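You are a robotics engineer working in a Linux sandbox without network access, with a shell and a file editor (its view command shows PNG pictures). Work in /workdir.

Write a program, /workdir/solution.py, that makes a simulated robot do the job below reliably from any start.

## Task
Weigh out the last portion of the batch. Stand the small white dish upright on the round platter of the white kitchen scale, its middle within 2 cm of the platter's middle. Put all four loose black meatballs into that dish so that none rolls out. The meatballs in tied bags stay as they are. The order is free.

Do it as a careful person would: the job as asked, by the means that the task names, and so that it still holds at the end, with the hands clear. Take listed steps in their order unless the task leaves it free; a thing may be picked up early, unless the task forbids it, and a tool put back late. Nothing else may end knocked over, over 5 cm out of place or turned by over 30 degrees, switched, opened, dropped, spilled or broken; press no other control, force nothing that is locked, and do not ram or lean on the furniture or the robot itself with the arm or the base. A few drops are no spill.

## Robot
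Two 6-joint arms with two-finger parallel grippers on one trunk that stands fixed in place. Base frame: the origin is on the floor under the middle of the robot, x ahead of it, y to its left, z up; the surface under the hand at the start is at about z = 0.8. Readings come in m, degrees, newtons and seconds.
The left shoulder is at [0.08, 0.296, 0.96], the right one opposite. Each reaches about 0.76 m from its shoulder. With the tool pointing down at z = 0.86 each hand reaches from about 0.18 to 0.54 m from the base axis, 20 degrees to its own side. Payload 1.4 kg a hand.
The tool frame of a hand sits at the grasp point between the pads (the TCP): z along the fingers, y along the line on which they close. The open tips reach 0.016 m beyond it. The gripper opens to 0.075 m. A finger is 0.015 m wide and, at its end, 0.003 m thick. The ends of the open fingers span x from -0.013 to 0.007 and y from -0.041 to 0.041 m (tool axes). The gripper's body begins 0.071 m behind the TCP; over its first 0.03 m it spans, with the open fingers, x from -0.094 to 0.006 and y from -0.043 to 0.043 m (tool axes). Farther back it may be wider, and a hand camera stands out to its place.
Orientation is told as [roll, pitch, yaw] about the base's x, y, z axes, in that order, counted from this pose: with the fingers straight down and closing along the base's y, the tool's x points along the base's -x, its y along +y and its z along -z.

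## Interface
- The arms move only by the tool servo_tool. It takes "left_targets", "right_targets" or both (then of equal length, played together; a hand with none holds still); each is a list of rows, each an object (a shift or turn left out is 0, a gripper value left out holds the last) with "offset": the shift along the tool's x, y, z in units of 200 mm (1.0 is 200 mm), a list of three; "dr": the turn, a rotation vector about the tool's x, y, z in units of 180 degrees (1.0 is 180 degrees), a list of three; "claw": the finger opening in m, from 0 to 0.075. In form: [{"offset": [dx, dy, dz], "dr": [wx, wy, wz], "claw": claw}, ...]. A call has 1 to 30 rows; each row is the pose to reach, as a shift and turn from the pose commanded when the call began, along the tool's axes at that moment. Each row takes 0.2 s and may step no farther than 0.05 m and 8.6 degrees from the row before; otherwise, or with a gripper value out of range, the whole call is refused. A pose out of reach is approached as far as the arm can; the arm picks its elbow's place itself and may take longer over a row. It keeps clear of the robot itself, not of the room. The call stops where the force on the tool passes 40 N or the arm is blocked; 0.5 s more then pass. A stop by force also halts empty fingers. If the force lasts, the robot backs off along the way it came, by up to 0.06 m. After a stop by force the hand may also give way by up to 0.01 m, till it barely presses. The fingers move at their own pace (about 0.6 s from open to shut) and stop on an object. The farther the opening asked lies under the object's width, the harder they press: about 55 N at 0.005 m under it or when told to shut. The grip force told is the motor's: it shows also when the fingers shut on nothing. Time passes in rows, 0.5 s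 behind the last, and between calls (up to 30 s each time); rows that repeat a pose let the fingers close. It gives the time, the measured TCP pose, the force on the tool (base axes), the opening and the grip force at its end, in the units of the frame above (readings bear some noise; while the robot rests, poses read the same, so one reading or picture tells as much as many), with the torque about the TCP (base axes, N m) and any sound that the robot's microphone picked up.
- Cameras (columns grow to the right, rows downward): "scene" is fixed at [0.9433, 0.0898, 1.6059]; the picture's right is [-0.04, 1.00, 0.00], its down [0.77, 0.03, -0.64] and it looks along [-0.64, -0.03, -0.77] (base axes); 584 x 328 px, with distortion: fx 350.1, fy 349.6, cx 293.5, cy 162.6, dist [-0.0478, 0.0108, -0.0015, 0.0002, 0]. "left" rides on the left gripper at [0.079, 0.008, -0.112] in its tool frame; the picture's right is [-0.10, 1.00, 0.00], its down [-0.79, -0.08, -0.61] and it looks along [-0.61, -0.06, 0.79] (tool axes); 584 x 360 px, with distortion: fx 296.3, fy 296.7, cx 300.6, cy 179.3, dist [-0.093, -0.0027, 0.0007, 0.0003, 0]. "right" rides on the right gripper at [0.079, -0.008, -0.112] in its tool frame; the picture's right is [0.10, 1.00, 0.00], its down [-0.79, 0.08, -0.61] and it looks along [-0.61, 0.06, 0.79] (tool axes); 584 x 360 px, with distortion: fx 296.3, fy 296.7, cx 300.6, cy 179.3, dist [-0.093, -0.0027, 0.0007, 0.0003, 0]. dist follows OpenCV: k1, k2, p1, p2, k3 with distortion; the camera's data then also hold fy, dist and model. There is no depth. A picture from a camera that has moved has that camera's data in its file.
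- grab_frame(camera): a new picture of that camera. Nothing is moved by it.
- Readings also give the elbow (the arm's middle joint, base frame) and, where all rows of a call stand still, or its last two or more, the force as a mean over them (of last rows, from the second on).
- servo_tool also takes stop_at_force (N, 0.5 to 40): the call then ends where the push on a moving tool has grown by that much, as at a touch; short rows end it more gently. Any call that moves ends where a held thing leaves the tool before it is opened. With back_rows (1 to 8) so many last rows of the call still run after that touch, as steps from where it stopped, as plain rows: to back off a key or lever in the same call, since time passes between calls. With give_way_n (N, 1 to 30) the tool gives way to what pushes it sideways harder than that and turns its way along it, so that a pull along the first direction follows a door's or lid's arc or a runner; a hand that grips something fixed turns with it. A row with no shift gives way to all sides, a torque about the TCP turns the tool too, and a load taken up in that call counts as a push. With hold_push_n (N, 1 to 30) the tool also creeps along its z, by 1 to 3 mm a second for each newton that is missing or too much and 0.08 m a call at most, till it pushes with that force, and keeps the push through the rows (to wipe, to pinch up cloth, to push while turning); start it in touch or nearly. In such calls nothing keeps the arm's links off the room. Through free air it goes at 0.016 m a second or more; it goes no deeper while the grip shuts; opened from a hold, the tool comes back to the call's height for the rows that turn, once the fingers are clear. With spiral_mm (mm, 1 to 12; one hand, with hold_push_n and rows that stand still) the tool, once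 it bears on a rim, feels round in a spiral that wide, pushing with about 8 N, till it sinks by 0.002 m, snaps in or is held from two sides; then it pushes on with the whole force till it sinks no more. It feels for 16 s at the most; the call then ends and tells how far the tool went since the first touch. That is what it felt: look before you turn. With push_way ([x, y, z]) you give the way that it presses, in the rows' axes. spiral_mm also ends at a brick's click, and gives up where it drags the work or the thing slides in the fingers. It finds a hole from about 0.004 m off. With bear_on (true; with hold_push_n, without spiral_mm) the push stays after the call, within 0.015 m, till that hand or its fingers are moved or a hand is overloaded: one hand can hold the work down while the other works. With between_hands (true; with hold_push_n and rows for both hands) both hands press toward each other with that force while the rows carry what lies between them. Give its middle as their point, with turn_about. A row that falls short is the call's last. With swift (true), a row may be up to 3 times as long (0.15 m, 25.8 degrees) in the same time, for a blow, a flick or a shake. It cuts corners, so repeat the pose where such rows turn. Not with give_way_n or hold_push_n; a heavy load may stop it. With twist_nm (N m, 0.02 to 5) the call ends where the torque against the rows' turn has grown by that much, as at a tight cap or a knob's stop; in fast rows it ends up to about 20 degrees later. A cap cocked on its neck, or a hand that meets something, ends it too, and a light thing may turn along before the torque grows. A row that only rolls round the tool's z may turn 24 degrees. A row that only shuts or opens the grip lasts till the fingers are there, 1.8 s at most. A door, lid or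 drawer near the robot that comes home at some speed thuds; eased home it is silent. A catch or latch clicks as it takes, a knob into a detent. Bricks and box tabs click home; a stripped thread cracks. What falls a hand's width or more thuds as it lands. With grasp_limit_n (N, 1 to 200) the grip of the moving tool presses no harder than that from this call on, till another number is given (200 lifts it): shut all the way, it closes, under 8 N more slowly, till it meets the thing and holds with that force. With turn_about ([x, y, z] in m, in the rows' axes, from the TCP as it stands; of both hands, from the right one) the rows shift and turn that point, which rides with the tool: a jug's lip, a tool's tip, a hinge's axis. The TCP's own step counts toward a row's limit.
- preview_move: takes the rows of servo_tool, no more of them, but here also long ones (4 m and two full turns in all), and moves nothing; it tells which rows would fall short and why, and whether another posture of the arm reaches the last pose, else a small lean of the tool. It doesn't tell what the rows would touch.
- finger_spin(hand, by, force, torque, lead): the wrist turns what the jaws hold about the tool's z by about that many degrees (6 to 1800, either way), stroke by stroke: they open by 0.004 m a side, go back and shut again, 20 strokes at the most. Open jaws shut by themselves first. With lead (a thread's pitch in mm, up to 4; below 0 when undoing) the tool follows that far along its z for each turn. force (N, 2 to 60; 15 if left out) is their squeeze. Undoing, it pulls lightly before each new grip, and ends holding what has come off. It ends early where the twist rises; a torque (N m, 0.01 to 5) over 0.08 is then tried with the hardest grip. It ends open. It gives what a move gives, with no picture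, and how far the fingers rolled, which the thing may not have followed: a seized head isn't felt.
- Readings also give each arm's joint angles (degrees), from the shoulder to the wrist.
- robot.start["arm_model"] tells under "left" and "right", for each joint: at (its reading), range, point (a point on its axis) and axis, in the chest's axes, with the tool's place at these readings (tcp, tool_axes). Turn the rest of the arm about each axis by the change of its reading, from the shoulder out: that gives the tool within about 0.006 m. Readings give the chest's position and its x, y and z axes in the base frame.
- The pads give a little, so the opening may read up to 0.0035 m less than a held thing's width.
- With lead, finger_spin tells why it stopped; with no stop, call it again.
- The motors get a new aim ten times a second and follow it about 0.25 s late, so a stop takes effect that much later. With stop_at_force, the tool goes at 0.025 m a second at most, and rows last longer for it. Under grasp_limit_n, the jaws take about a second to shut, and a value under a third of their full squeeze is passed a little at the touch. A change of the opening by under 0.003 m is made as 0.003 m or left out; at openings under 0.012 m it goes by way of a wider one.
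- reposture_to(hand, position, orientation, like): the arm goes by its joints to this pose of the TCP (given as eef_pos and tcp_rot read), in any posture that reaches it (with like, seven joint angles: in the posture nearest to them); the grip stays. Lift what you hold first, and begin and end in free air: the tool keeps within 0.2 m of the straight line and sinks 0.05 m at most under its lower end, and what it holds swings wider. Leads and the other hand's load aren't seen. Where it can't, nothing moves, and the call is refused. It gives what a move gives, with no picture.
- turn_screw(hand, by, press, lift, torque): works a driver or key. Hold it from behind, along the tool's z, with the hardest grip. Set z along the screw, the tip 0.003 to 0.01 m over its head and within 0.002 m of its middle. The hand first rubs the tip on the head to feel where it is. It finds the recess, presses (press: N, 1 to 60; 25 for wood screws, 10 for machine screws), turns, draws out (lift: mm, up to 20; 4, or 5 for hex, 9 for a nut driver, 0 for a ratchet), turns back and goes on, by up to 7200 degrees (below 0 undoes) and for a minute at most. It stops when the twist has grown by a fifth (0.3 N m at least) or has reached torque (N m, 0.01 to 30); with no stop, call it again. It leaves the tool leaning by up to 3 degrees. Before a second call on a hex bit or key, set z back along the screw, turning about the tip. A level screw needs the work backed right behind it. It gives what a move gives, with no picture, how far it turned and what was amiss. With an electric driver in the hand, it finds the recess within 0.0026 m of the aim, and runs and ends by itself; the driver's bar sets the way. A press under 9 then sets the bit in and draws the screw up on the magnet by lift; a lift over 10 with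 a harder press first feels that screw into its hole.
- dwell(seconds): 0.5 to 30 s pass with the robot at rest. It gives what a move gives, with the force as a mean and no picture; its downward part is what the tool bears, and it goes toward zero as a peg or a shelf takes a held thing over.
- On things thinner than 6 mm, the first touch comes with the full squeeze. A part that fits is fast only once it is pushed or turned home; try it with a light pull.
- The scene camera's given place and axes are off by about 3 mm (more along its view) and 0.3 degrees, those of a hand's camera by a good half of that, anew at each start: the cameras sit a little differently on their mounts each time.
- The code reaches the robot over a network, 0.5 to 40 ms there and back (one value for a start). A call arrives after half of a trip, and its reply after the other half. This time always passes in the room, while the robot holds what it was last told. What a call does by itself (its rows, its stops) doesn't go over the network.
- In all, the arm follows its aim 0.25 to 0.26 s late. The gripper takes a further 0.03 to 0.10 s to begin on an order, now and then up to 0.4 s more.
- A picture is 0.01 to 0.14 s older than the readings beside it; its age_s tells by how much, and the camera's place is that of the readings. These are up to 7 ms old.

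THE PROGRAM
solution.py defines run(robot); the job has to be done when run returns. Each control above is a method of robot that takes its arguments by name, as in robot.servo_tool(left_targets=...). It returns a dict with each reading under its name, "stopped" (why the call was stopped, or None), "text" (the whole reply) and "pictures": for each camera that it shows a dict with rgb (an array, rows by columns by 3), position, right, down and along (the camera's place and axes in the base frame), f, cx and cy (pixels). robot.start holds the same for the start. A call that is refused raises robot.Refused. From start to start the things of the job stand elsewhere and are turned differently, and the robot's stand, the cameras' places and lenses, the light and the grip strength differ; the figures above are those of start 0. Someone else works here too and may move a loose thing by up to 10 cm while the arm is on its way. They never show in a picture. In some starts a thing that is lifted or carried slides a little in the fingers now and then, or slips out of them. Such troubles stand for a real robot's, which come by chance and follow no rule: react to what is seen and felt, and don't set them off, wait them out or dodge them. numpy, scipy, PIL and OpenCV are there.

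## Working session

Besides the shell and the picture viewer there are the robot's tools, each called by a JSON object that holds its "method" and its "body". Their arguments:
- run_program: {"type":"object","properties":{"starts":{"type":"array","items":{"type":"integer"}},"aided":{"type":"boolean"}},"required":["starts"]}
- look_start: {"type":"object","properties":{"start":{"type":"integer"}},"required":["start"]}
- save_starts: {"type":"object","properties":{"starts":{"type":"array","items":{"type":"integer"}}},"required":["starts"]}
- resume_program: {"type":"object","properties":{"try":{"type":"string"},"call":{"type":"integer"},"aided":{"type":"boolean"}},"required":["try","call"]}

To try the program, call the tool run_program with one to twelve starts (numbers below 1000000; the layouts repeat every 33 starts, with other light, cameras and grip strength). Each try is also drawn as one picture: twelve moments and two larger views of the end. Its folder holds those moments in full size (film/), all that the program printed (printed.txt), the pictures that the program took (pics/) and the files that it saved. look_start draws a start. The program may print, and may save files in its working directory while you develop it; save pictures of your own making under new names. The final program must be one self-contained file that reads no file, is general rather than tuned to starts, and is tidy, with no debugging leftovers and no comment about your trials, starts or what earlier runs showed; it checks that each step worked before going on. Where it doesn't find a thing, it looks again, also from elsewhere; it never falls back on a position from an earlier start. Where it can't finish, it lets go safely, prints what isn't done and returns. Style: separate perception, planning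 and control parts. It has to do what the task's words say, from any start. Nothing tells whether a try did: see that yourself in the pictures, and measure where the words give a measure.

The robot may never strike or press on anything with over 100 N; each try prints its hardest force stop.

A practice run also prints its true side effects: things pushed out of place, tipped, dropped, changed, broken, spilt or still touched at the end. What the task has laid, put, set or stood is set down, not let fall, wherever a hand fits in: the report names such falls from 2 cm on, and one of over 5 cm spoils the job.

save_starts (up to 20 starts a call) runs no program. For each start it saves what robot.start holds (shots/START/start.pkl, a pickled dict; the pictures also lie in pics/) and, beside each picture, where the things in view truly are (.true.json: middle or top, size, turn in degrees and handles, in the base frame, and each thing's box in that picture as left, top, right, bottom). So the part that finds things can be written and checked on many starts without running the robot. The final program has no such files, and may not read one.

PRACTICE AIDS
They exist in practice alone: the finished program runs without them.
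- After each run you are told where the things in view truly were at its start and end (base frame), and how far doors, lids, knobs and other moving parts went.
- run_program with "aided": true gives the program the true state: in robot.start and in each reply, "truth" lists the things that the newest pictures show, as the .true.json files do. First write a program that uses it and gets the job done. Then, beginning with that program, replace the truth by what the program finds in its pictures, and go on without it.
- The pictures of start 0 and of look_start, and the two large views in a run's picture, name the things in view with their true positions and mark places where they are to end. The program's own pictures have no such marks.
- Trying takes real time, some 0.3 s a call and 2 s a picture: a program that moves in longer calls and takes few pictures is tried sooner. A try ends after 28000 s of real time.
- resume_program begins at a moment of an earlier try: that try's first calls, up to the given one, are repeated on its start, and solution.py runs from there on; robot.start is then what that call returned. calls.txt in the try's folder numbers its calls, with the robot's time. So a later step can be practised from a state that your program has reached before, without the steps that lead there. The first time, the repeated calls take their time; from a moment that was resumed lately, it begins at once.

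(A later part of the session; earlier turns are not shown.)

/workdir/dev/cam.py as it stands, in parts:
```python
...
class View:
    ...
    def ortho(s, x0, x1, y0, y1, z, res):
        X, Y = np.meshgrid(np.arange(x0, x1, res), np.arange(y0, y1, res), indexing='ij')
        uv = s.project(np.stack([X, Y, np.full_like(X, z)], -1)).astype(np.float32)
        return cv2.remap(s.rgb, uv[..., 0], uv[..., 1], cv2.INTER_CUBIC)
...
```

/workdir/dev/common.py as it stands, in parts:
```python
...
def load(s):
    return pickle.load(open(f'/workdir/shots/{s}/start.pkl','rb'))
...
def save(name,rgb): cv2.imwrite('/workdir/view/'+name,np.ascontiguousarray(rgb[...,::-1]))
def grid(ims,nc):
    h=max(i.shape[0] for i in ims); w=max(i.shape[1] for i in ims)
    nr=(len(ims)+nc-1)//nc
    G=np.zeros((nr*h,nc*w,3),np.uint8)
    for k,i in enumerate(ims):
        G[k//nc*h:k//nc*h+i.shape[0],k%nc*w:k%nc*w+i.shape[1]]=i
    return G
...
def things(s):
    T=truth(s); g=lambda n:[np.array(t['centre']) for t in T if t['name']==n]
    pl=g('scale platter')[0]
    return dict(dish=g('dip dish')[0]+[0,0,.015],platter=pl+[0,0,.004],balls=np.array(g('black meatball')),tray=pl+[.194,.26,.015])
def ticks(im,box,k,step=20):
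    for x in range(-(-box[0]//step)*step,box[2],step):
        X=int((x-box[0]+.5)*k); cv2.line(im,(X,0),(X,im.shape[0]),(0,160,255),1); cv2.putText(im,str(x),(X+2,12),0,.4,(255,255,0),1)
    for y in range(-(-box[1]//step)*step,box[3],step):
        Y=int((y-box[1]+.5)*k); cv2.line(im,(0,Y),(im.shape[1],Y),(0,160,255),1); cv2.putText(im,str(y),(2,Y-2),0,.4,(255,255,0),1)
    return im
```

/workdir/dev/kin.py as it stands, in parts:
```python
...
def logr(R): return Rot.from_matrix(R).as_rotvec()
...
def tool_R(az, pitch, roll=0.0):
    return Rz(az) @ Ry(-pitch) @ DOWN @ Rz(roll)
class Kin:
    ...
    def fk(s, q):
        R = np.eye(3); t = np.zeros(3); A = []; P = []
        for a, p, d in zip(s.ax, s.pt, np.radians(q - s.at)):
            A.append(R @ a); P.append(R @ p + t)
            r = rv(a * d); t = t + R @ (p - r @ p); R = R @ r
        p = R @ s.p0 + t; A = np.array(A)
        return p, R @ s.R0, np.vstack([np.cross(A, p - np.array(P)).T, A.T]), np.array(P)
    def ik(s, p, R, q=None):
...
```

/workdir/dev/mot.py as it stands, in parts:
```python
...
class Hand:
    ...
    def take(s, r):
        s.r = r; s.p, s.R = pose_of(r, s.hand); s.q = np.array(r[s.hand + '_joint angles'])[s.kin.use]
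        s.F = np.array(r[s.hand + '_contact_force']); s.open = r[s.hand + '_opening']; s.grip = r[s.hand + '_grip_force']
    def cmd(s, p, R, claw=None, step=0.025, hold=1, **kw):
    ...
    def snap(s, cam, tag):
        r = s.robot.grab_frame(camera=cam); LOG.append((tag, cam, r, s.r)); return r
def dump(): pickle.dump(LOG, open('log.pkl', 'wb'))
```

{"method": "run_program", "body": {"starts": [0]}}

```text
start 0: the program ran to its end; ended at 44 s after 42 calls; force stops 0; side effects: steel tray is still touched; picture: runs/004_start0/film.png
truly, at the start (base frame, m): dip dish middle [0.359, 0.149, 0.815], turned -91.0 degrees; scale platter middle [0.515, -0.08, 0.834], turned -90.0 degrees; black meatball middle [0.596, 0.17, 0.814], turned -14.0 degrees; black meatball middle [0.625, 0.115, 0.814], turned -173.0 degrees; black meatball middle [0.589, 0.229, 0.814], turned 145.0 degrees; black meatball middle [0.638, 0.226, 0.815], turned -56.0 degrees; light key middle [0.399, -0.136, 0.828], slid to -0.0 (shut 0.0, open 0.001); tare key middle [0.399, -0.114, 0.828], slid to -0.0 (shut 0.0, open 0.001); power key middle [0.399, -0.092, 0.828], slid to -0.0 (shut 0.0, open 0.001); kitchen scale middle [0.48, -0.08, 0.816], turned -90.0 degrees; zip bag of flour middle [0.593, -0.53, 0.828], turned -76.0 degrees; zip bag of flour middle [0.601, -0.536, 0.82], turned -83.0 degrees; tied meatball bag middle [0.712, -0.267, 0.839], turned -90.0 degrees; zip bag of flour middle [0.609, -0.542, 0.812], turned -93.0 degrees; zip bag of flour middle [0.617, -0.546, 0.804], turned -86.0 degrees; pack of plastic bags middle [0.719, -0.413, 0.811], turned -92.0 degrees
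truly, at the end (base frame, m): dip dish middle [0.359, 0.149, 0.815], turned -91.0 degrees; scale platter middle [0.515, -0.08, 0.834], turned -90.0 degrees; black meatball middle [0.596, 0.17, 0.814], turned -14.0 degrees; black meatball middle [0.624, 0.115, 0.814], turned -173.0 degrees; black meatball middle [0.589, 0.229, 0.814], turned 145.0 degrees; black meatball middle [0.638, 0.226, 0.815], turned -56.0 degrees; steel tray middle [0.709, 0.18, 0.825], turned -93.0 degrees; light key middle [0.399, -0.136, 0.828], slid to -0.0 (shut 0.0, open 0.001); tare key middle [0.399, -0.114, 0.828], slid to -0.0 (shut 0.0, open 0.001); power key middle [0.399, -0.092, 0.828], slid to -0.0 (shut 0.0, open 0.001); kitchen scale middle [0.48, -0.08, 0.816], turned -90.0 degrees; zip bag of flour middle [0.593, -0.53, 0.828], turned -76.0 degrees; zip bag of flour middle [0.601, -0.536, 0.82], turned -83.0 degrees; tied meatball bag middle [0.712, -0.267, 0.839], turned -90.0 degrees; zip bag of flour middle [0.609, -0.542, 0.812], turned -93.0 degrees; zip bag of flour middle [0.617, -0.546, 0.804], turned -86.0 degrees
truly, parts that move: light key slides from 0 (shut) to 1 (open) mm: -0 at the start, -0 to -0 on the way, -0 at the end; tare key slides from 0 (shut) to 1 (open) mm: -0 at the start, -0 to -0 on the way, -0 at the end; power key slides from 0 (shut) to 1 (open) mm: -0 at the start, -0 to -0 on the way, -0 at the end
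82 0.89 ] err mm [-0.2 -0.9  0.9] deg [-0.1  0.1  0.3] F [ 5.6 -2.3  1.2] open 0.075 0.1 q [12.4 49.  57.5 43.6 89.8 -0.3] t 33.4 None
      moved [-1.4  3.1 -3.3] asked [0. 3. 0.]
left cmd [0.6   0.179 0.89 ] err mm [-0.7  1.1  0.8] deg [-0.1  0.1  0.2] F [0.1 0.3 0. ] open 0.075 0.0 q [12.5 49.  57.5 43.6 89.8 -0.2] t 34.4 None
      moved [-0.5 -1.  -0.1] asked [ 0. -3.  0.]
left cmd [0.6   0.176 0.89 ] err mm [-0.2  2.5  1.9] deg [-0.   0.   0.1] F [-8.9  2.8 -1.9] open 0.075 0.0 q [12.7 49.1 57.2 43.8 89.9 -0.2] t 35.3 None
      moved [ 0.5 -1.6  1.1] asked [ 0. -3.  0.]
left cmd [0.6   0.173 0.89 ] err mm [0.  2.1 2.8] deg [-0.1 -0.2 -0.1] F [-8.7  2.1 -1. ] open 0.075 0.1 q [13.  49.1 57.  43.8 89.9  0. ] t 36.3 None
      moved [ 0.2 -3.4  0.9] asked [ 0. -3.  0.]
left cmd [0.6  0.17 0.89] err mm [0.  2.1 4.3] deg [-0.2 -0.3 -0.2] F [-6.5  0.9 -0.9] open 0.075 0.0 q [13.3 49.1 56.7 43.9 89.9  0.2] t 37.2 None
      moved [ 0.  -3.   1.5] asked [ 0. -3.  0.]
left cmd [0.6   0.167 0.89 ] err mm [1.5 1.3 5.6] deg [-0.4 -0.5 -0.2] F [ 0.9  0.4 -0.1] open 0.075 0.0 q [13.6 49.5 55.9 44.  90.1  0.5] t 38.1 None
      moved [ 1.5 -3.8  1.3] asked [ 0. -3.  0.]
left cmd [0.6   0.164 0.89 ] err mm [1.1 2.2 5.1] deg [-0.4 -0.4 -0.2] F [-7.2  2.7 -0.3] open 0.075 0.1 q [13.9 49.6 55.7 44.2 90.2  0.7] t 39.1 None
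      moved [-0.4 -2.1 -0.5] asked [ 0. -3.  0.]
left cmd [0.6   0.167 0.89 ] err mm [1.2 0.4 5. ] deg [-0.4 -0.4 -0.1] F [-1.8  1.8 -0.3] open 0.075 0.2 q [13.8 49.6 55.7 44.2 90.1  0.7] t 40.0 None
      moved [ 0.1  1.2 -0.1] asked [0. 3. 0.]
left cmd [0.6  0.17 0.89] err mm [ 1.6 -1.1  5.2] deg [-0.4 -0.4  0. ] F [ 1.1 -0.7  1.7] open 0.075 0.0 q [13.6 49.6 55.7 44.2 90.1  0.7] t 41.0 None
      moved [0.4 1.5 0.2] asked [0. 3. 0.]
left hand would fall short: row 1 (row 1: the arm can't take that pose from this posture; short by 0.079 m and 0.0 degrees; no clear posture reaches the last pose from here; it does with the tool turned by [-7.0, -29.0, 0.0] degrees about the base axes)
left cmd [0.69 0.17 0.92] err mm [-54.1  -0.9 -13.2] deg [-0.2 -0.8  0.2] F [-6.   0.7  0.9] open 0.075 0.0 q [12.8 67.7 18.5 62.9 90.   0. ] t 42.0 None
   TEXT ["left hand out of reach, approached as far as the arm can: row 2 (row 2: the arm can't take that pose from this posture; short by 0.012 m and 0.0 degrees)"]
left cmd [0.6  0.17 0.89] err mm [-54.    2.8 -24. ] deg [-0.1  0.4 -0.2] F [ 5.9 -0.6  0.4] open 0.075 0.1 q [14.7 37.5 83.1 29.9 90.6  1.4] t 43.6 None
```

```bash
cd /workdir/runs/004_start0; head -52 printed.txt | sed 's/open 0.075 0.[0-9]//' | paste -sd' ' | sed 's/left cmd/\n/g' | sed 's/  */ /g' | cut -c1-200
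```

```text
 [0.6 0.17 0.92] err mm [-2.4 1.6 5.9] deg [-0.1 -0.1 0.4] F [-4.4 1.4 -1.1] q [13.5 48.9 49.8 51.2 90.4 0.9] t 3.4 None 
 [0.6 0.17 0.89] err mm [0.1 1. 7.9] deg [-0.2 -0.4 0.4] F [ 1. -1. 2.1] q [13.5 49. 56.1 44.5 90.4 0.9] t 4.5 None dwell [0. 1. 7.7] 
 [0.6 0.17 0.893] err mm [0. 1. 4.7] deg [-0.2 -0.4 0.4] F [-1.4 -0.3 0. ] q [13.5 49. 56.1 44.5 90.4 0.9] t 8.0 None moved [0. 0. 0.] asked [0. 0. 3.] 
 [0.6 0.17 0.896] err mm [-0.3 1. 3.4] deg [-0.2 -0.3 0.4] F [-5.2 1.2 -0.9] q [13.5 49. 55.7 45. 90.4 0.9] t 8.9 None moved [-0.3 0. 1.7] asked [0. 0. 3.] 
 [0.6 0.17 0.899] err mm [-0.4 1.4 1.6] deg [-0.2 -0.3 0.5] F [-5.9 0. -1.1] q [13.5 49. 55.4 45.3 90.4 0.9] t 9.9 None moved [-0.1 0.4 1.2] asked [0. 0. 3.] 
 [0.6 0.17 0.902] err mm [-0.3 1.4 1.6] deg [-0.2 -0.3 0.5] F [-6.8 0.8 -1.2] q [13.5 49. 54.7 45.9 90.4 0.9] t 10.8 None moved [0.1 0. 3. ] asked [0. 0. 3.] 
 [0.6 0.17 0.899] err mm [-0.3 1.4 4.5] deg [-0.2 -0.3 0.4] F [-3.8 0.8 -0.1] q [13.5 49.1 54.7 45.9 90.4 0.9] t 11.8 None moved [ 0. 0. -0.1] asked [ 0. 0. -3.] 
 [0.6 0.17 0.896] err mm [1.1 0.8 7.3] deg [-0.2 -0.7 0.4] F [-0.1 -0.7 0.7] q [13.5 49.1 54.8 45.5 90.4 0.9] t 12.7 None moved [ 1.4 -0.6 -0.2] asked [ 0. 0. -3.] 
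 [0.6 0.17 0.893] err mm [1.4 0.6 8.2] deg [-0.2 -0.7 0.4] F [-0.3 -0.7 1.7] q [13.5 49.1 55.2 45. 90.4 0.9] t 13.6 None moved [ 0.3 -0.2 -2.1] asked [ 0. 0. -3.] 
 [0.6 0.17 0.89] err mm [1.2 0.8 8.2] deg [-0.2 -0.7 0.4] F [ 0.1 -0.8 2.1] q [13.5 49.1 55.9 44.3 90.4 0.9] t 14.6 None moved [-0.2 0.2 -3. ] asked [ 0. 0. -3.] 
 [0.6 0.17 0.887] err mm [1.6 0.8 8.2] deg [-0.2 -0.7 0.4] F [-0.5 -0.1 2.3] q [13.5 49.2 56.4 43.8 90.4 0.8] t 15.5 None moved [ 0.4 0. -3. ] asked [ 0. 0. -3.] 
 [0.6 0.17 0.884] err mm [1.9 0.3 8.9] deg [-0.3 -0.8 0.4] F [-0.4 0.5 2.2] q [13.5 49.2 56.9 43.1 90.4 0.8] t 16.5 None moved [ 0.3 -0.5 -2.3] asked [ 0. 0. -3.] 
 [0.6 0.17 0.887] err mm [1.9 0.6 5.9] deg [-0.3 -0.8 0.4] F [-0.1 0.6 0.7] q [13.5 49.2 56.9 43.1 90.4 0.8] t 17.4 None moved [0. 0.3 0. ] asked [0. 0. 3.] 
 [0.6 0.17 0.89] err mm [-0.3 1.5 2.3] deg [-0.1 -0.2 0.4] F [-6.6 1.4 -0.6] q [13.5 49.2 56.8 43.7 90.4 0.8] t 18.4 None moved [-2.2 0.9 -0.6] asked [0. 0. 3.] 
 [0.603 0.17 0.89 ] err mm [0.1 0.4 5.7] deg [-0.2 -0.7 0.4] F [-6.8 2.1 0.4] q [13.5 49.6 55.6 44.1 90.4 0.8] t 19.3 None moved [ 3.4 -1.1 3.4] asked [3. 0. 0.] 
 [0.606 0.17 0.89 ] err mm [0.1 0.5 4.5] deg [-0.2 -0.6 0.4] F [-8.4 2.2 -1.6] q [13.4 50.9 53.5 45. 90.4 0.7] t 20.2 None moved [ 3. 0.1 -1.2] asked [3. 0. 0.] 
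 [0.609 0.17 0.89 ] err mm [-0.3 -0.2 5.1] deg [-0.1 -0.6 0.4] F [-8.3 1.4 -0.8] q [13.4 51.7 52. 45.8 90.4 0.7] t 21.2 None moved [ 2.6 -0.7 0.6] asked [3. 0. 0.] 
 [0.612 0.17 0.89 ] err mm [-0.5 -0.4 4.7] deg [-0.2 -0.7 0.4] F [-7.4 1.4 -1.5] q [13.3 52.6 50.2 46.5 90.3 0.6] t 22.1 None moved [ 2.8 -0.2 -0.4] asked [3. 0. 0.] 
 [0.609 0.17 0.89 ] err mm [0.5 0. 2.1] deg [-0. -0.2 0.4] F [ 3.9 -1.1 1.3] q [13.4 52.6 50.8 46.4 90.3 0.7] t 23.1 None moved [-2. 0.4 -2.6] asked [-3. 0. 0.] 
 [0.606 0.17 0.89 ] err mm [ 0.1 0.3 -5. ] deg [0.1 0.6 0.4] F [ 6.4 -1.3 0.6] q [13.4 52.5 52.3 45.8 90.3 0.7] t 24.0 None moved [-3.4 0.3 -7.1] asked [-3. 0. 0.] 
 [0.603 0.17 0.89 ] err mm [-1.2 1.1 -9.1] deg [0.3 1.2 0.3] F [ 7.2 -2.2 1. ] q [13.4 51.9 54.1 45.2 90.3 0.7] t 24.9 None moved [-4.3 0.8 -4.1] asked [-3. 0. 0.] 
 [0.6 0.17 0.89] err mm [-0.9 1.4 -7.1] deg [0.2 1. 0.3] F [ 7.5 -1.8 0.2] q [13.5 50.7 56. 44.4 90.3 0.7] t 25.9 None moved [-2.7 0.3 2. ] asked [-3. 0. 0.] 
 [0.597 0.17 0.89 ] err mm [-1.3 1.5 -8. ] deg [0.2 1.1 0.3] F [ 6.7 -0.9 0.8] q [13.5 49.8 57.8 43.5 90.4 0.7] t 26.8 None moved [-3.4 0.1 -0.9] asked [-3. 0. 0.] 
 [0.594 0.17 0.89 ] err mm [-1. 1.8 -7. ] deg [0.2 1. 0.2] F [ 7.7 -1. -0.3] q [13.6 48.9 59.2 42.9 90.4 0.7] t 27.8 None moved [-2.7 0.3 1. ] asked [-3. 0. 0.] 
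 [0.597 0.17 0.89 ] err mm [-1.8 1.9 -4.1] deg [0.1 0.6 0.3] F [-2.8 0.8 -1.6] q [13.5 48.9 58.6 43. 90.3 0.7] t 28.7 None moved [2.2 0.1 2.9] asked [3. 0. 0.] 
 [0.6 0.17 0.89] err mm [1.1 1. 6.2] deg [-0.2 -0.7 0.2] F [-6. 1.4 -0.4] q [13.5 49. 56.5 43.8 90.3 0.7] t 29.6 None moved [ 5.9 -0.9 10.3] asked [3. 0. 0.] 
 [0.6 0.173 0.89 ] err mm [ 1.4 -0.8 6.1] deg [-0.2 -0.7 0.3] F [-3.3 0.5 0.1] q [13.3 49. 56.5 43.8 90.3 0.6] t 30.6 None
```

```bash
cd /workdir/dev; cat > e3.py <<'E'
def run(robot):
    L = Hand(robot, 'left'); rng=np.random.default_rng(1)
    T={}
    for t in robot.start['truth']: T.setdefault(t['name'],[]).append(np.array(t['centre']))
    pl=T['scale platter'][0]; dish=T['dip dish'][0]; off=pl-[.465,-.08,.834]
    J=[]; qc=[L.q.copy()]
    def go(P,th=None,daz=0,roll=0,tag=None):
        P=np.array(P,float); az=np.degrees(np.arctan2(P[1]-.3,P[0]-.06))+daz
        for t in range(th or 0,60):
            q,ok=L.kin.ik(P,tool_R(az,t,roll))
            if ok and q[2]>38: break
        q0=qc[0]; n=int(max(2,np.ceil(np.linalg.norm(P-L.cp)/.022),np.ceil(abs(q-q0).max()/5.5)))
        qs=[q0+(q-q0)*(i+1)/n for i in range(n)]+[q]
        for a in range(0,len(qs),28):
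            rows=[]
            for x in qs[a:a+28]:
                p,R,_,_=L.kin.fk(x); rows.append({'offset':list(L.cR.T@(p-L.cp)/.2),'dr':list(logr(L.cR.T@R)/np.pi)})
            r=robot.servo_tool(left_targets=rows); L.take(r); L.cp,L.cR=p,R
            if 'reach' in r['text'] or r['stopped']: print(r['text'])
        J.append((q0,q,L.q,{k:v for k,v in r.items() if k not in('truth','pictures')})); qc[0]=q
        if tag: L.snap('left',tag)
    try:
        if abs(robot.start['right_eef_pos'][1])<.2:
            Rr=Hand(robot,'right'); Rr.cmd([.3,-.32,1.02],tool_R(0,0))
        go([.38,.1,1.02],5,tag='a')
        go([dish[0]-.01,dish[1],.92],10,tag='dish')
        go([dish[0],dish[1]-.04,.90],10,daz=-20,roll=-70,tag='dishr')
        go(off+[.5,.14,.97],10,tag='t0')
        for k,b in enumerate([(.546,.17),(.575,.115),(.539,.229),(.588,.226)]):
            go(off+[b[0],b[1],.93],20,tag=f'b{k}h')
            go(off+[b[0]+.005,b[1]+(.015 if k==1 else 0),.895],24,tag=f'b{k}l')
        go(off+[.55,.15,.93],10,roll=70,tag='troll')
        go(off+[.44,.0,.97],15,tag='s0')
        go(off+[.465,-.08,.93],25,tag='s1')
        go(off+[.465,-.08,.89],25,tag='s2')
        go(off+[.44,-.05,.92],20,roll=80,tag='s3')
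        go(off+[.44,-.05,.92],20,roll=-80,tag='s4')
        go(off+[.40,.1,.98],10,tag='end')
    finally:
        dump(); pickle.dump(J,open('joints.pkl','wb'))
E
cat kin.py mot.py e3.py > ../solution.py
```

```text
(no output)
```

{"method": "run_program", "body": {"starts": [4,6,8,11], "aided": true}}

```text
start 4: the program ran to its end; ended at 47 s after 39 calls; force stops 0; side effects: none; picture: runs/005_start4/film.png
truly, at the start (base frame, m): dip dish middle [0.37, 0.173, 0.815], turned -16.0 degrees; scale platter middle [0.465, -0.08, 0.834], turned -90.0 degrees; black meatball middle [0.546, 0.17, 0.814], turned -14.0 degrees; black meatball middle [0.575, 0.115, 0.814], turned -173.0 degrees; black meatball middle [0.539, 0.229, 0.814], turned 145.0 degrees; black meatball middle [0.588, 0.226, 0.815], turned -56.0 degrees; light key middle [0.349, -0.136, 0.828], slid to -0.0 (shut 0.0, open 0.001); tare key middle [0.349, -0.114, 0.828], slid to -0.0 (shut 0.0, open 0.001); power key middle [0.349, -0.092, 0.828], slid to -0.0 (shut 0.0, open 0.001); kitchen scale middle [0.43, -0.08, 0.816], turned -90.0 degrees; zip bag of flour middle [0.543, -0.53, 0.828], turned -76.0 degrees; tied meatball bag middle [0.662, -0.267, 0.839], turned -90.0 degrees; zip bag of flour middle [0.551, -0.536, 0.82], turned -83.0 degrees; zip bag of flour middle [0.559, -0.542, 0.812], turned -93.0 degrees; pack of plastic bags middle [0.669, -0.413, 0.811], turned -92.0 degrees; zip bag of flour middle [0.567, -0.546, 0.804], turned -86.0 degrees
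truly, at the end (base frame, m): dip dish middle [0.37, 0.173, 0.815], turned -16.0 degrees; scale platter middle [0.465, -0.08, 0.834], turned -90.0 degrees; black meatball middle [0.546, 0.17, 0.814], turned -14.0 degrees; black meatball middle [0.575, 0.115, 0.814], turned -173.0 degrees; black meatball middle [0.539, 0.229, 0.814], turned 145.0 degrees; black meatball middle [0.588, 0.226, 0.815], turned -56.0 degrees; light key middle [0.349, -0.136, 0.828], slid to -0.0 (shut 0.0, open 0.001); tare key middle [0.349, -0.114, 0.828], slid to -0.0 (shut 0.0, open 0.001); power key middle [0.349, -0.092, 0.828], slid to -0.0 (shut 0.0, open 0.001); kitchen scale middle [0.43, -0.08, 0.816], turned -90.0 degrees; zip bag of flour middle [0.543, -0.53, 0.828], turned -76.0 degrees; tied meatball bag middle [0.662, -0.267, 0.839], turned -90.0 degrees; zip bag of flour middle [0.551, -0.536, 0.82], turned -83.0 degrees; zip bag of flour middle [0.559, -0.542, 0.812], turned -93.0 degrees; pack of plastic bags middle [0.669, -0.413, 0.811], turned -92.0 degrees; zip bag of flour middle [0.567, -0.546, 0.804], turned -86.0 degrees
truly, parts that move: light key slides from 0 (shut) to 1 (open) mm: -0 at the start, -0 to -0 on the way, -0 at the end; tare key slides from 0 (shut) to 1 (open) mm: -0 at the start, -0 to -0 on the way, -0 at the end; power key slides from 0 (shut) to 1 (open) mm: -0 at the start, -0 to -0 on the way, -0 at the end

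start 6: the program ran to its end; ended at 47 s after 40 calls; force stops 0; side effects: none; picture: runs/005_start6/film.png
truly, at the start (base frame, m): dip dish middle [0.47, 0.114, 0.815], turned 171.0 degrees; scale platter middle [0.515, -0.08, 0.834], turned -90.0 degrees; black meatball middle [0.596, 0.17, 0.814], turned -14.0 degrees; black meatball middle [0.625, 0.115, 0.814], turned -173.0 degrees; black meatball middle [0.589, 0.229, 0.814], turned 145.0 degrees; black meatball middle [0.638, 0.226, 0.815], turned -56.0 degrees; power key middle [0.399, -0.092, 0.828], slid to -0.0 (shut 0.0, open 0.001); tare key middle [0.399, -0.114, 0.828], slid to -0.0 (shut 0.0, open 0.001); light key middle [0.399, -0.136, 0.828], slid to -0.0 (shut 0.0, open 0.001); kitchen scale middle [0.48, -0.08, 0.816], turned -90.0 degrees; steel tray middle [0.709, 0.18, 0.825], turned -93.0 degrees
truly, at the end (base frame, m): dip dish middle [0.47, 0.114, 0.815], turned 171.0 degrees; scale platter middle [0.515, -0.08, 0.834], turned -90.0 degrees; black meatball middle [0.596, 0.17, 0.814], turned -14.0 degrees; black meatball middle [0.625, 0.115, 0.814], turned -173.0 degrees; black meatball middle [0.589, 0.229, 0.814], turned 145.0 degrees; black meatball middle [0.638, 0.226, 0.815], turned -56.0 degrees; kitchen scale middle [0.48, -0.08, 0.816], turned -90.0 degrees; power key middle [0.399, -0.092, 0.828], slid to -0.0 (shut 0.0, open 0.001); tare key middle [0.399, -0.114, 0.828], slid to -0.0 (shut 0.0, open 0.001); light key middle [0.399, -0.136, 0.828], slid to -0.0 (shut 0.0, open 0.001); steel tray middle [0.709, 0.18, 0.825], turned -93.0 degrees; zip bag of flour middle [0.593, -0.53, 0.828], turned -76.0 degrees; open plastic bag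 middle [0.753, -0.13, 0.833]; zip bag of flour middle [0.601, -0.536, 0.82], turned -83.0 degrees; zip bag of flour middle [0.609, -0.542, 0.812], turned -93.0 degrees; zip bag of flour middle [0.617, -0.546, 0.804], turned -86.0 degrees
truly, parts that move: power key slides from 0 (shut) to 1 (open) mm: -0 at the start, -0 to -0 on the way, -0 at the end; tare key slides from 0 (shut) to 1 (open) mm: -0 at the start, -0 to -0 on the way, -0 at the end; light key slides from 0 (shut) to 1 (open) mm: -0 at the start, -0 to -0 on the way, -0 at the end
right cmd [ 0.3  -0.32  1.02] err mm [-2.  -0.4  0.2] deg [-0.4  0.1 -0.3] F [-4.2  0.6 -2.7] open 0.0749 0.0 q [-4.   2.9 92.4 84.7 90.4 -3.7] t 2.9 None

start 8: the program ran to its end; ended at 48 s after 39 calls; force stops 0; side effects: none; picture: runs/005_start8/film.png
truly, at the start (base frame, m): dip dish middle [0.36, 0.141, 0.815], turned 152.0 degrees; scale platter middle [0.565, -0.08, 0.834], turned -90.0 degrees; black meatball middle [0.646, 0.17, 0.814], turned -14.0 degrees; black meatball middle [0.675, 0.115, 0.814], turned -173.0 degrees; black meatball middle [0.639, 0.229, 0.814], turned 145.0 degrees; black meatball middle [0.688, 0.226, 0.815], turned -56.0 degrees; light key middle [0.449, -0.136, 0.828], slid to -0.0 (shut 0.0, open 0.001); tare key middle [0.449, -0.114, 0.828], slid to -0.0 (shut 0.0, open 0.001); power key middle [0.449, -0.092, 0.828], slid to -0.0 (shut 0.0, open 0.001); kitchen scale middle [0.53, -0.08, 0.816], turned -90.0 degrees; zip bag of flour middle [0.643, -0.53, 0.828], turned -76.0 degrees; zip bag of flour middle [0.651, -0.536, 0.82], turned -83.0 degrees; zip bag of flour middle [0.659, -0.542, 0.812], turned -93.0 degrees; zip bag of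 flour middle [0.667, -0.546, 0.804], turned -86.0 degrees; tied meatball bag middle [0.762, -0.267, 0.839], turned -90.0 degrees; pack of plastic bags middle [0.769, -0.413, 0.811], turned -92.0 degrees
truly, at the end (base frame, m): dip dish middle [0.36, 0.141, 0.815], turned 152.0 degrees; scale platter middle [0.565, -0.08, 0.834], turned -90.0 degrees; black meatball middle [0.646, 0.17, 0.814], turned -14.0 degrees; black meatball middle [0.675, 0.115, 0.814], turned -173.0 degrees; black meatball middle [0.639, 0.229, 0.814], turned 145.0 degrees; black meatball middle [0.688, 0.226, 0.815], turned -56.0 degrees; light key middle [0.449, -0.136, 0.828], slid to -0.0 (shut 0.0, open 0.001); tare key middle [0.449, -0.114, 0.828], slid to -0.0 (shut 0.0, open 0.001); power key middle [0.449, -0.092, 0.828], slid to -0.0 (shut 0.0, open 0.001); kitchen scale middle [0.53, -0.08, 0.816], turned -90.0 degrees; steel tray middle [0.759, 0.18, 0.825], turned -93.0 degrees; zip bag of flour middle [0.643, -0.53, 0.828], turned -76.0 degrees; zip bag of flour middle [0.651, -0.536, 0.82], turned -83.0 degrees; zip bag of flour middle [0.659, -0.542, 0.812], turned -93.0 degrees; zip bag of flour middle [0.667, -0.546, 0.804], turned -86.0 degrees; tied meatball bag middle [0.762, -0.267, 0.839], turned -90.0 degrees
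truly, parts that move: light key slides from 0 (shut) to 1 (open) mm: -0 at the start, -0 to -0 on the way, -0 at the end; tare key slides from 0 (shut) to 1 (open) mm: -0 at the start, -0 to -0 on the way, -0 at the end; power key slides from 0 (shut) to 1 (open) mm: -0 at the start, -0 to -0 on the way, -0 at the end

start 11: the program ran to its end; ended at 47 s after 39 calls; force stops 0; side effects: none; picture: runs/005_start11/film.png
truly, at the start (base frame, m): dip dish middle [0.4, 0.153, 0.815], turned -155.0 degrees; scale platter middle [0.465, -0.03, 0.834], turned -90.0 degrees; black meatball middle [0.546, 0.22, 0.814], turned -14.0 degrees; black meatball middle [0.575, 0.165, 0.814], turned -173.0 degrees; black meatball middle [0.539, 0.279, 0.814], turned 145.0 degrees; black meatball middle [0.588, 0.276, 0.815], turned -56.0 degrees; light key middle [0.349, -0.086, 0.828], slid to -0.0 (shut 0.0, open 0.001); zip bag of flour middle [0.543, -0.48, 0.828], turned -76.0 degrees; tare key middle [0.349, -0.064, 0.828], slid to -0.0 (shut 0.0, open 0.001); zip bag of flour middle [0.551, -0.486, 0.82], turned -83.0 degrees; zip bag of flour middle [0.559, -0.492, 0.812], turned -93.0 degrees; power key middle [0.349, -0.042, 0.828], slid to -0.0 (shut 0.0, open 0.001); zip bag of flour middle [0.567, -0.496, 0.804], turned -86.0 degrees; kitchen scale middle [0.43, -0.03, 0.816], turned -90.0 degrees; tied meatball bag middle [0.662, -0.217, 0.839], turned -90.0 degrees; pack of plastic bags middle [0.669, -0.363, 0.811], turned -92.0 degrees
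truly, at the end (base frame, m): dip dish middle [0.4, 0.153, 0.815], turned -155.0 degrees; scale platter middle [0.465, -0.03, 0.834], turned -90.0 degrees; black meatball middle [0.546, 0.22, 0.814], turned -14.0 degrees; black meatball middle [0.575, 0.165, 0.814], turned -173.0 degrees; black meatball middle [0.539, 0.279, 0.814], turned 145.0 degrees; black meatball middle [0.588, 0.276, 0.815], turned -56.0 degrees; light key middle [0.349, -0.086, 0.828], slid to -0.0 (shut 0.0, open 0.001); kitchen scale middle [0.43, -0.03, 0.816], turned -90.0 degrees; zip bag of flour middle [0.543, -0.48, 0.828], turned -76.0 degrees; power key middle [0.349, -0.042, 0.828], slid to -0.0 (shut 0.0, open 0.001); tare key middle [0.349, -0.064, 0.828], slid to -0.0 (shut 0.0, open 0.001); zip bag of flour middle [0.551, -0.486, 0.82], turned -83.0 degrees; zip bag of flour middle [0.559, -0.492, 0.812], turned -93.0 degrees; zip bag of flour middle [0.567, -0.496, 0.804], turned -86.0 degrees; tied meatball bag middle [0.662, -0.217, 0.839], turned -90.0 degrees; pack of plastic bags middle [0.669, -0.363, 0.811], turned -92.0 degrees
truly, parts that move: light key slides from 0 (shut) to 1 (open) mm: -0 at the start, -0 to -0 on the way, -0 at the end; tare key slides from 0 (shut) to 1 (open) mm: -0 at the start, -0 to -0 on the way, -0 at the end; power key slides from 0 (shut) to 1 (open) mm: -0 at the start, -0 to -0 on the way, -0 at the end
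```

```bash
cd /workdir/dev; python3 -c "
from common import *
np.set_printoptions(precision=2,suppress=True,linewidth=170)
for s in (4,6,8,11):
    J=pickle.load(open(f'../runs/005_start{s}/joints.pkl','rb'))
    D=np.array([q-q0 for q0,q,m,r in J]); E=np.array([q-m for q0,q,m,r in J])
    print(s)
    for j in range(6):
        up=E[D[:,j]>1.5,j]; dn=E[D[:,j]<-1.5,j]
        print('  j',j,'up %.2f+-%.2f dn %.2f+-%.2f'%(up.mean(),up.std(),dn.mean(),dn.std()), (np.sort(up),np.sort(dn)) if j in(1,2) and s==8 else '')
L=pickle.load(open('../runs/005_start8/log.pkl','rb'))
ims=[]
for tag,cam,r,_ in L:
    if tag in('a','end','t0','b2l','b3l','b0h'): continue
    im=r['pictures'][cam]['rgb'].copy(); cv2.putText(im,tag,(5,20),0,0.7,(255,255,0),2); ims.append(im[:310])
save('a.png',grid(ims[:12],3))
"
```

```text
4
  j 0 up 0.05+-0.05 dn -0.19+-0.06 
  j 1 up 0.63+-0.29 dn -0.73+-0.19 
  j 2 up 0.09+-0.43 dn -0.29+-0.52 
  j 3 up 0.04+-0.26 dn -0.08+-0.36 
  j 4 up 0.16+-0.13 dn -0.33+-0.01 
  j 5 up 0.29+-0.01 dn -0.38+-0.10 
6
  j 0 up 0.14+-0.03 dn -0.14+-0.06 
  j 1 up 0.89+-0.33 dn -1.03+-0.23 
  j 2 up 0.11+-0.35 dn -0.45+-0.39 
  j 3 up 0.44+-0.94 dn 0.08+-0.46 
  j 4 up 0.25+-0.12 dn -0.25+-0.08 
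  j 5 up 0.37+-0.10 dn -0.32+-0.08 
8
  j 0 up 0.13+-0.08 dn -0.16+-0.07 
  j 1 up 0.85+-0.18 dn -0.65+-0.27 (array([0.55, 0.57, 0.8 , 0.81, 0.82, 0.88, 0.92, 0.95, 1.02, 1.19]), array([-0.98, -0.88, -0.75, -0.57, -0.57, -0.16]))
  j 2 up -0.07+-0.37 dn -0.68+-0.58 (array([-0.42, -0.4 ,  0.03,  0.49]), array([-1.48, -1.01, -0.81, -0.3 ,  0.18]))
  j 3 up 0.45+-0.27 dn 0.04+-0.39 
  j 4 up 0.18+-0.14 dn -0.17+-0.23 
  j 5 up 0.28+-0.08 dn -0.35+-0.08 
11
  j 0 up 0.22+-0.09 dn -0.12+-0.14 
  j 1 up 0.88+-0.35 dn -0.71+-0.25 
  j 2 up 0.38+-0.23 dn -0.76+-0.95 
  j 3 up 0.50+-0.45 dn -0.26+-0.27 
  j 4 up 0.18+-0.11 dn -0.20+-0.04 
  j 5 up 0.32+-0.16 dn -0.46+-0.11 
```

View /workdir/view/a.png

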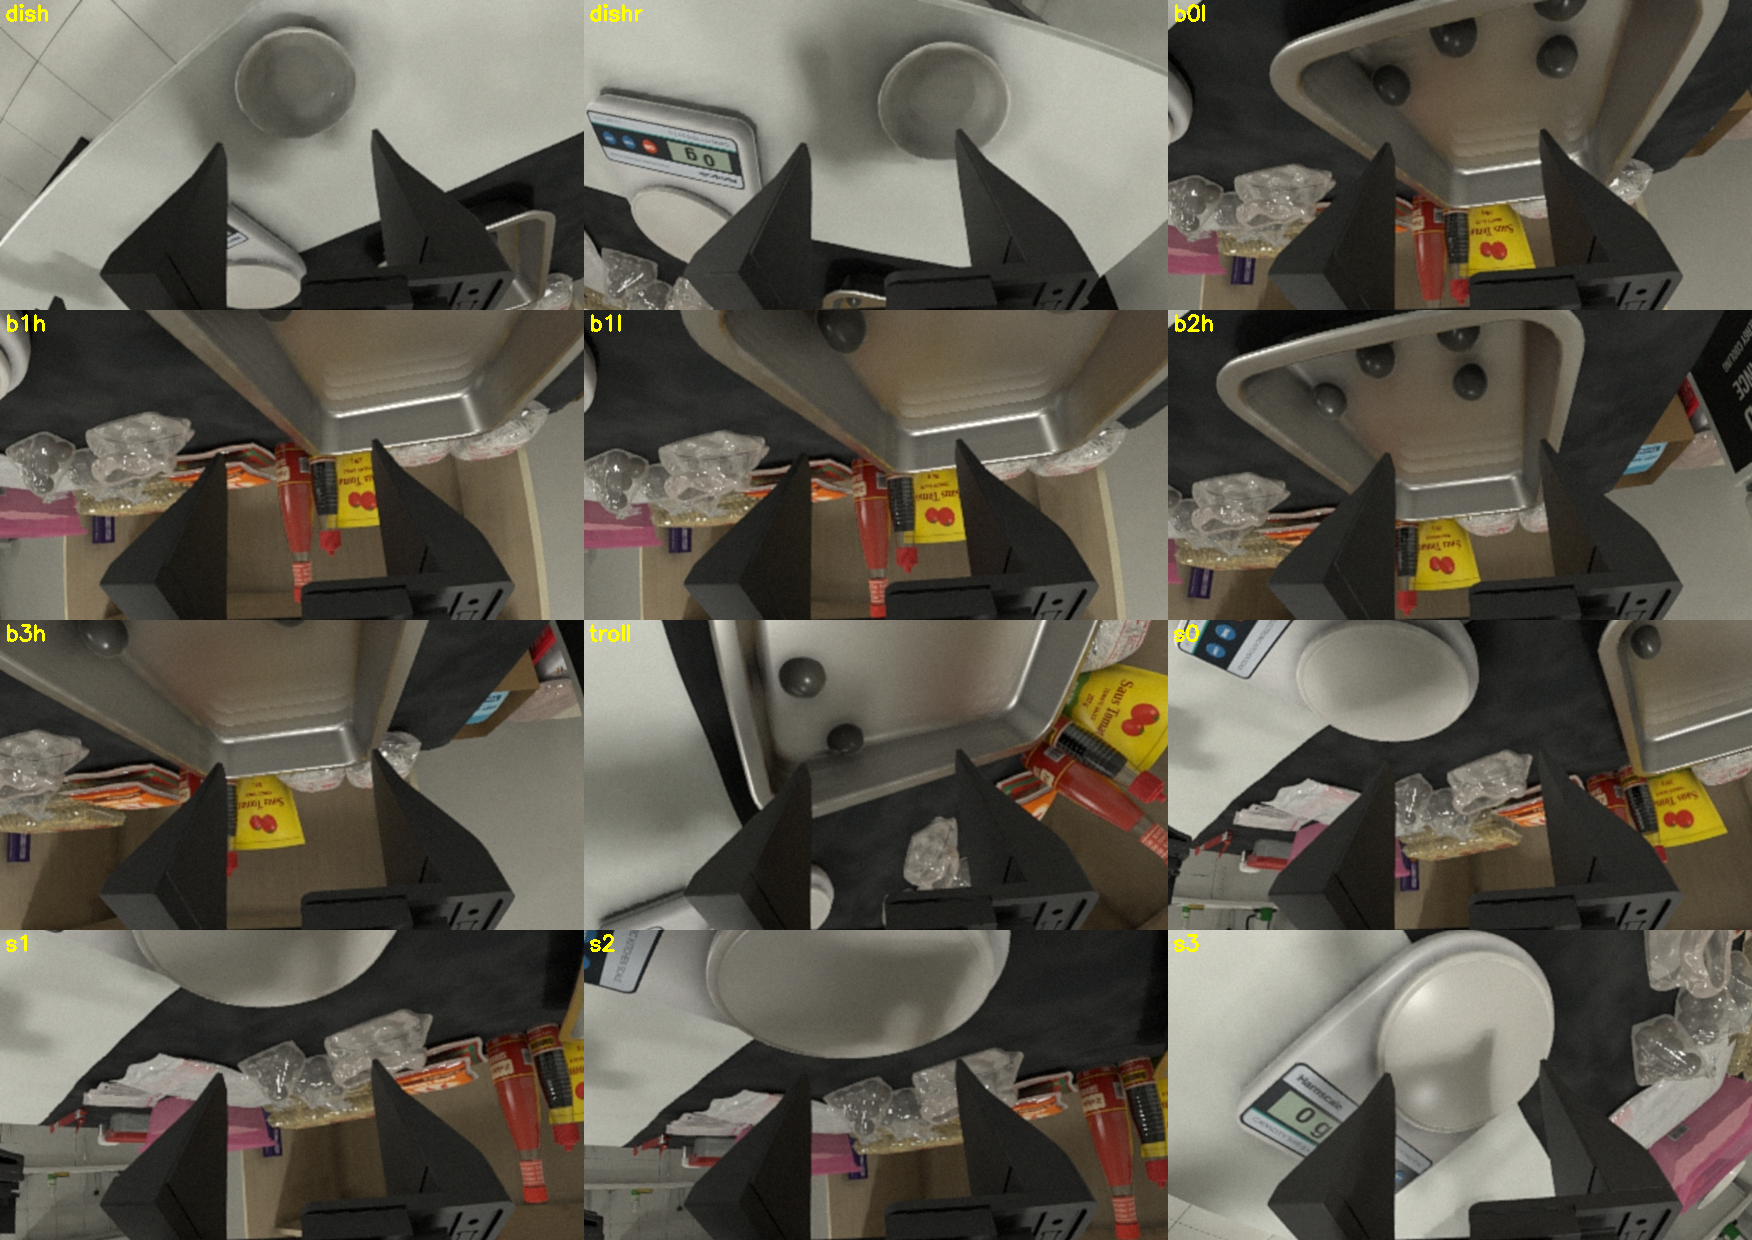

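```bash
cd /workdir/dev; python3 -c "
from common import *; from cam import *
acc=[]
for z in (.8,.834):
  A=[]
  for s in range(33):
    v=View(load(s)['pictures']['scene']); o=things(s)['platter']-[.465,-.08,0]
    A.append(v.ortho(.15+o[0],.85+o[0],-.3+o[1],.5+o[1],z,.001))
  m=np.median(np.array(A),0).astype(np.uint8); b=(-300,150,500,850)
  acc.append(cv2.addWeighted(m,.75,ticks(m.copy(),b,1,50),.25,0))
save('a.png',grid(acc,2))
L={t:r['pictures'][c] for t,c,r,_ in pickle.load(open('../runs/005_start8/log.pkl','rb'))}
ims=[View(L[t]).ortho(.40,.66,-.2,.04,z,.0004) for t,z in(('dishr',.83),('s3',.836),('a',.83))]
save('b.png',grid([cv2.addWeighted(m,.75,ticks(m.copy(),(-200,400,40,660),2.5,20),.25,0) for m in ims],3))
"
```

```text
(no output)
```

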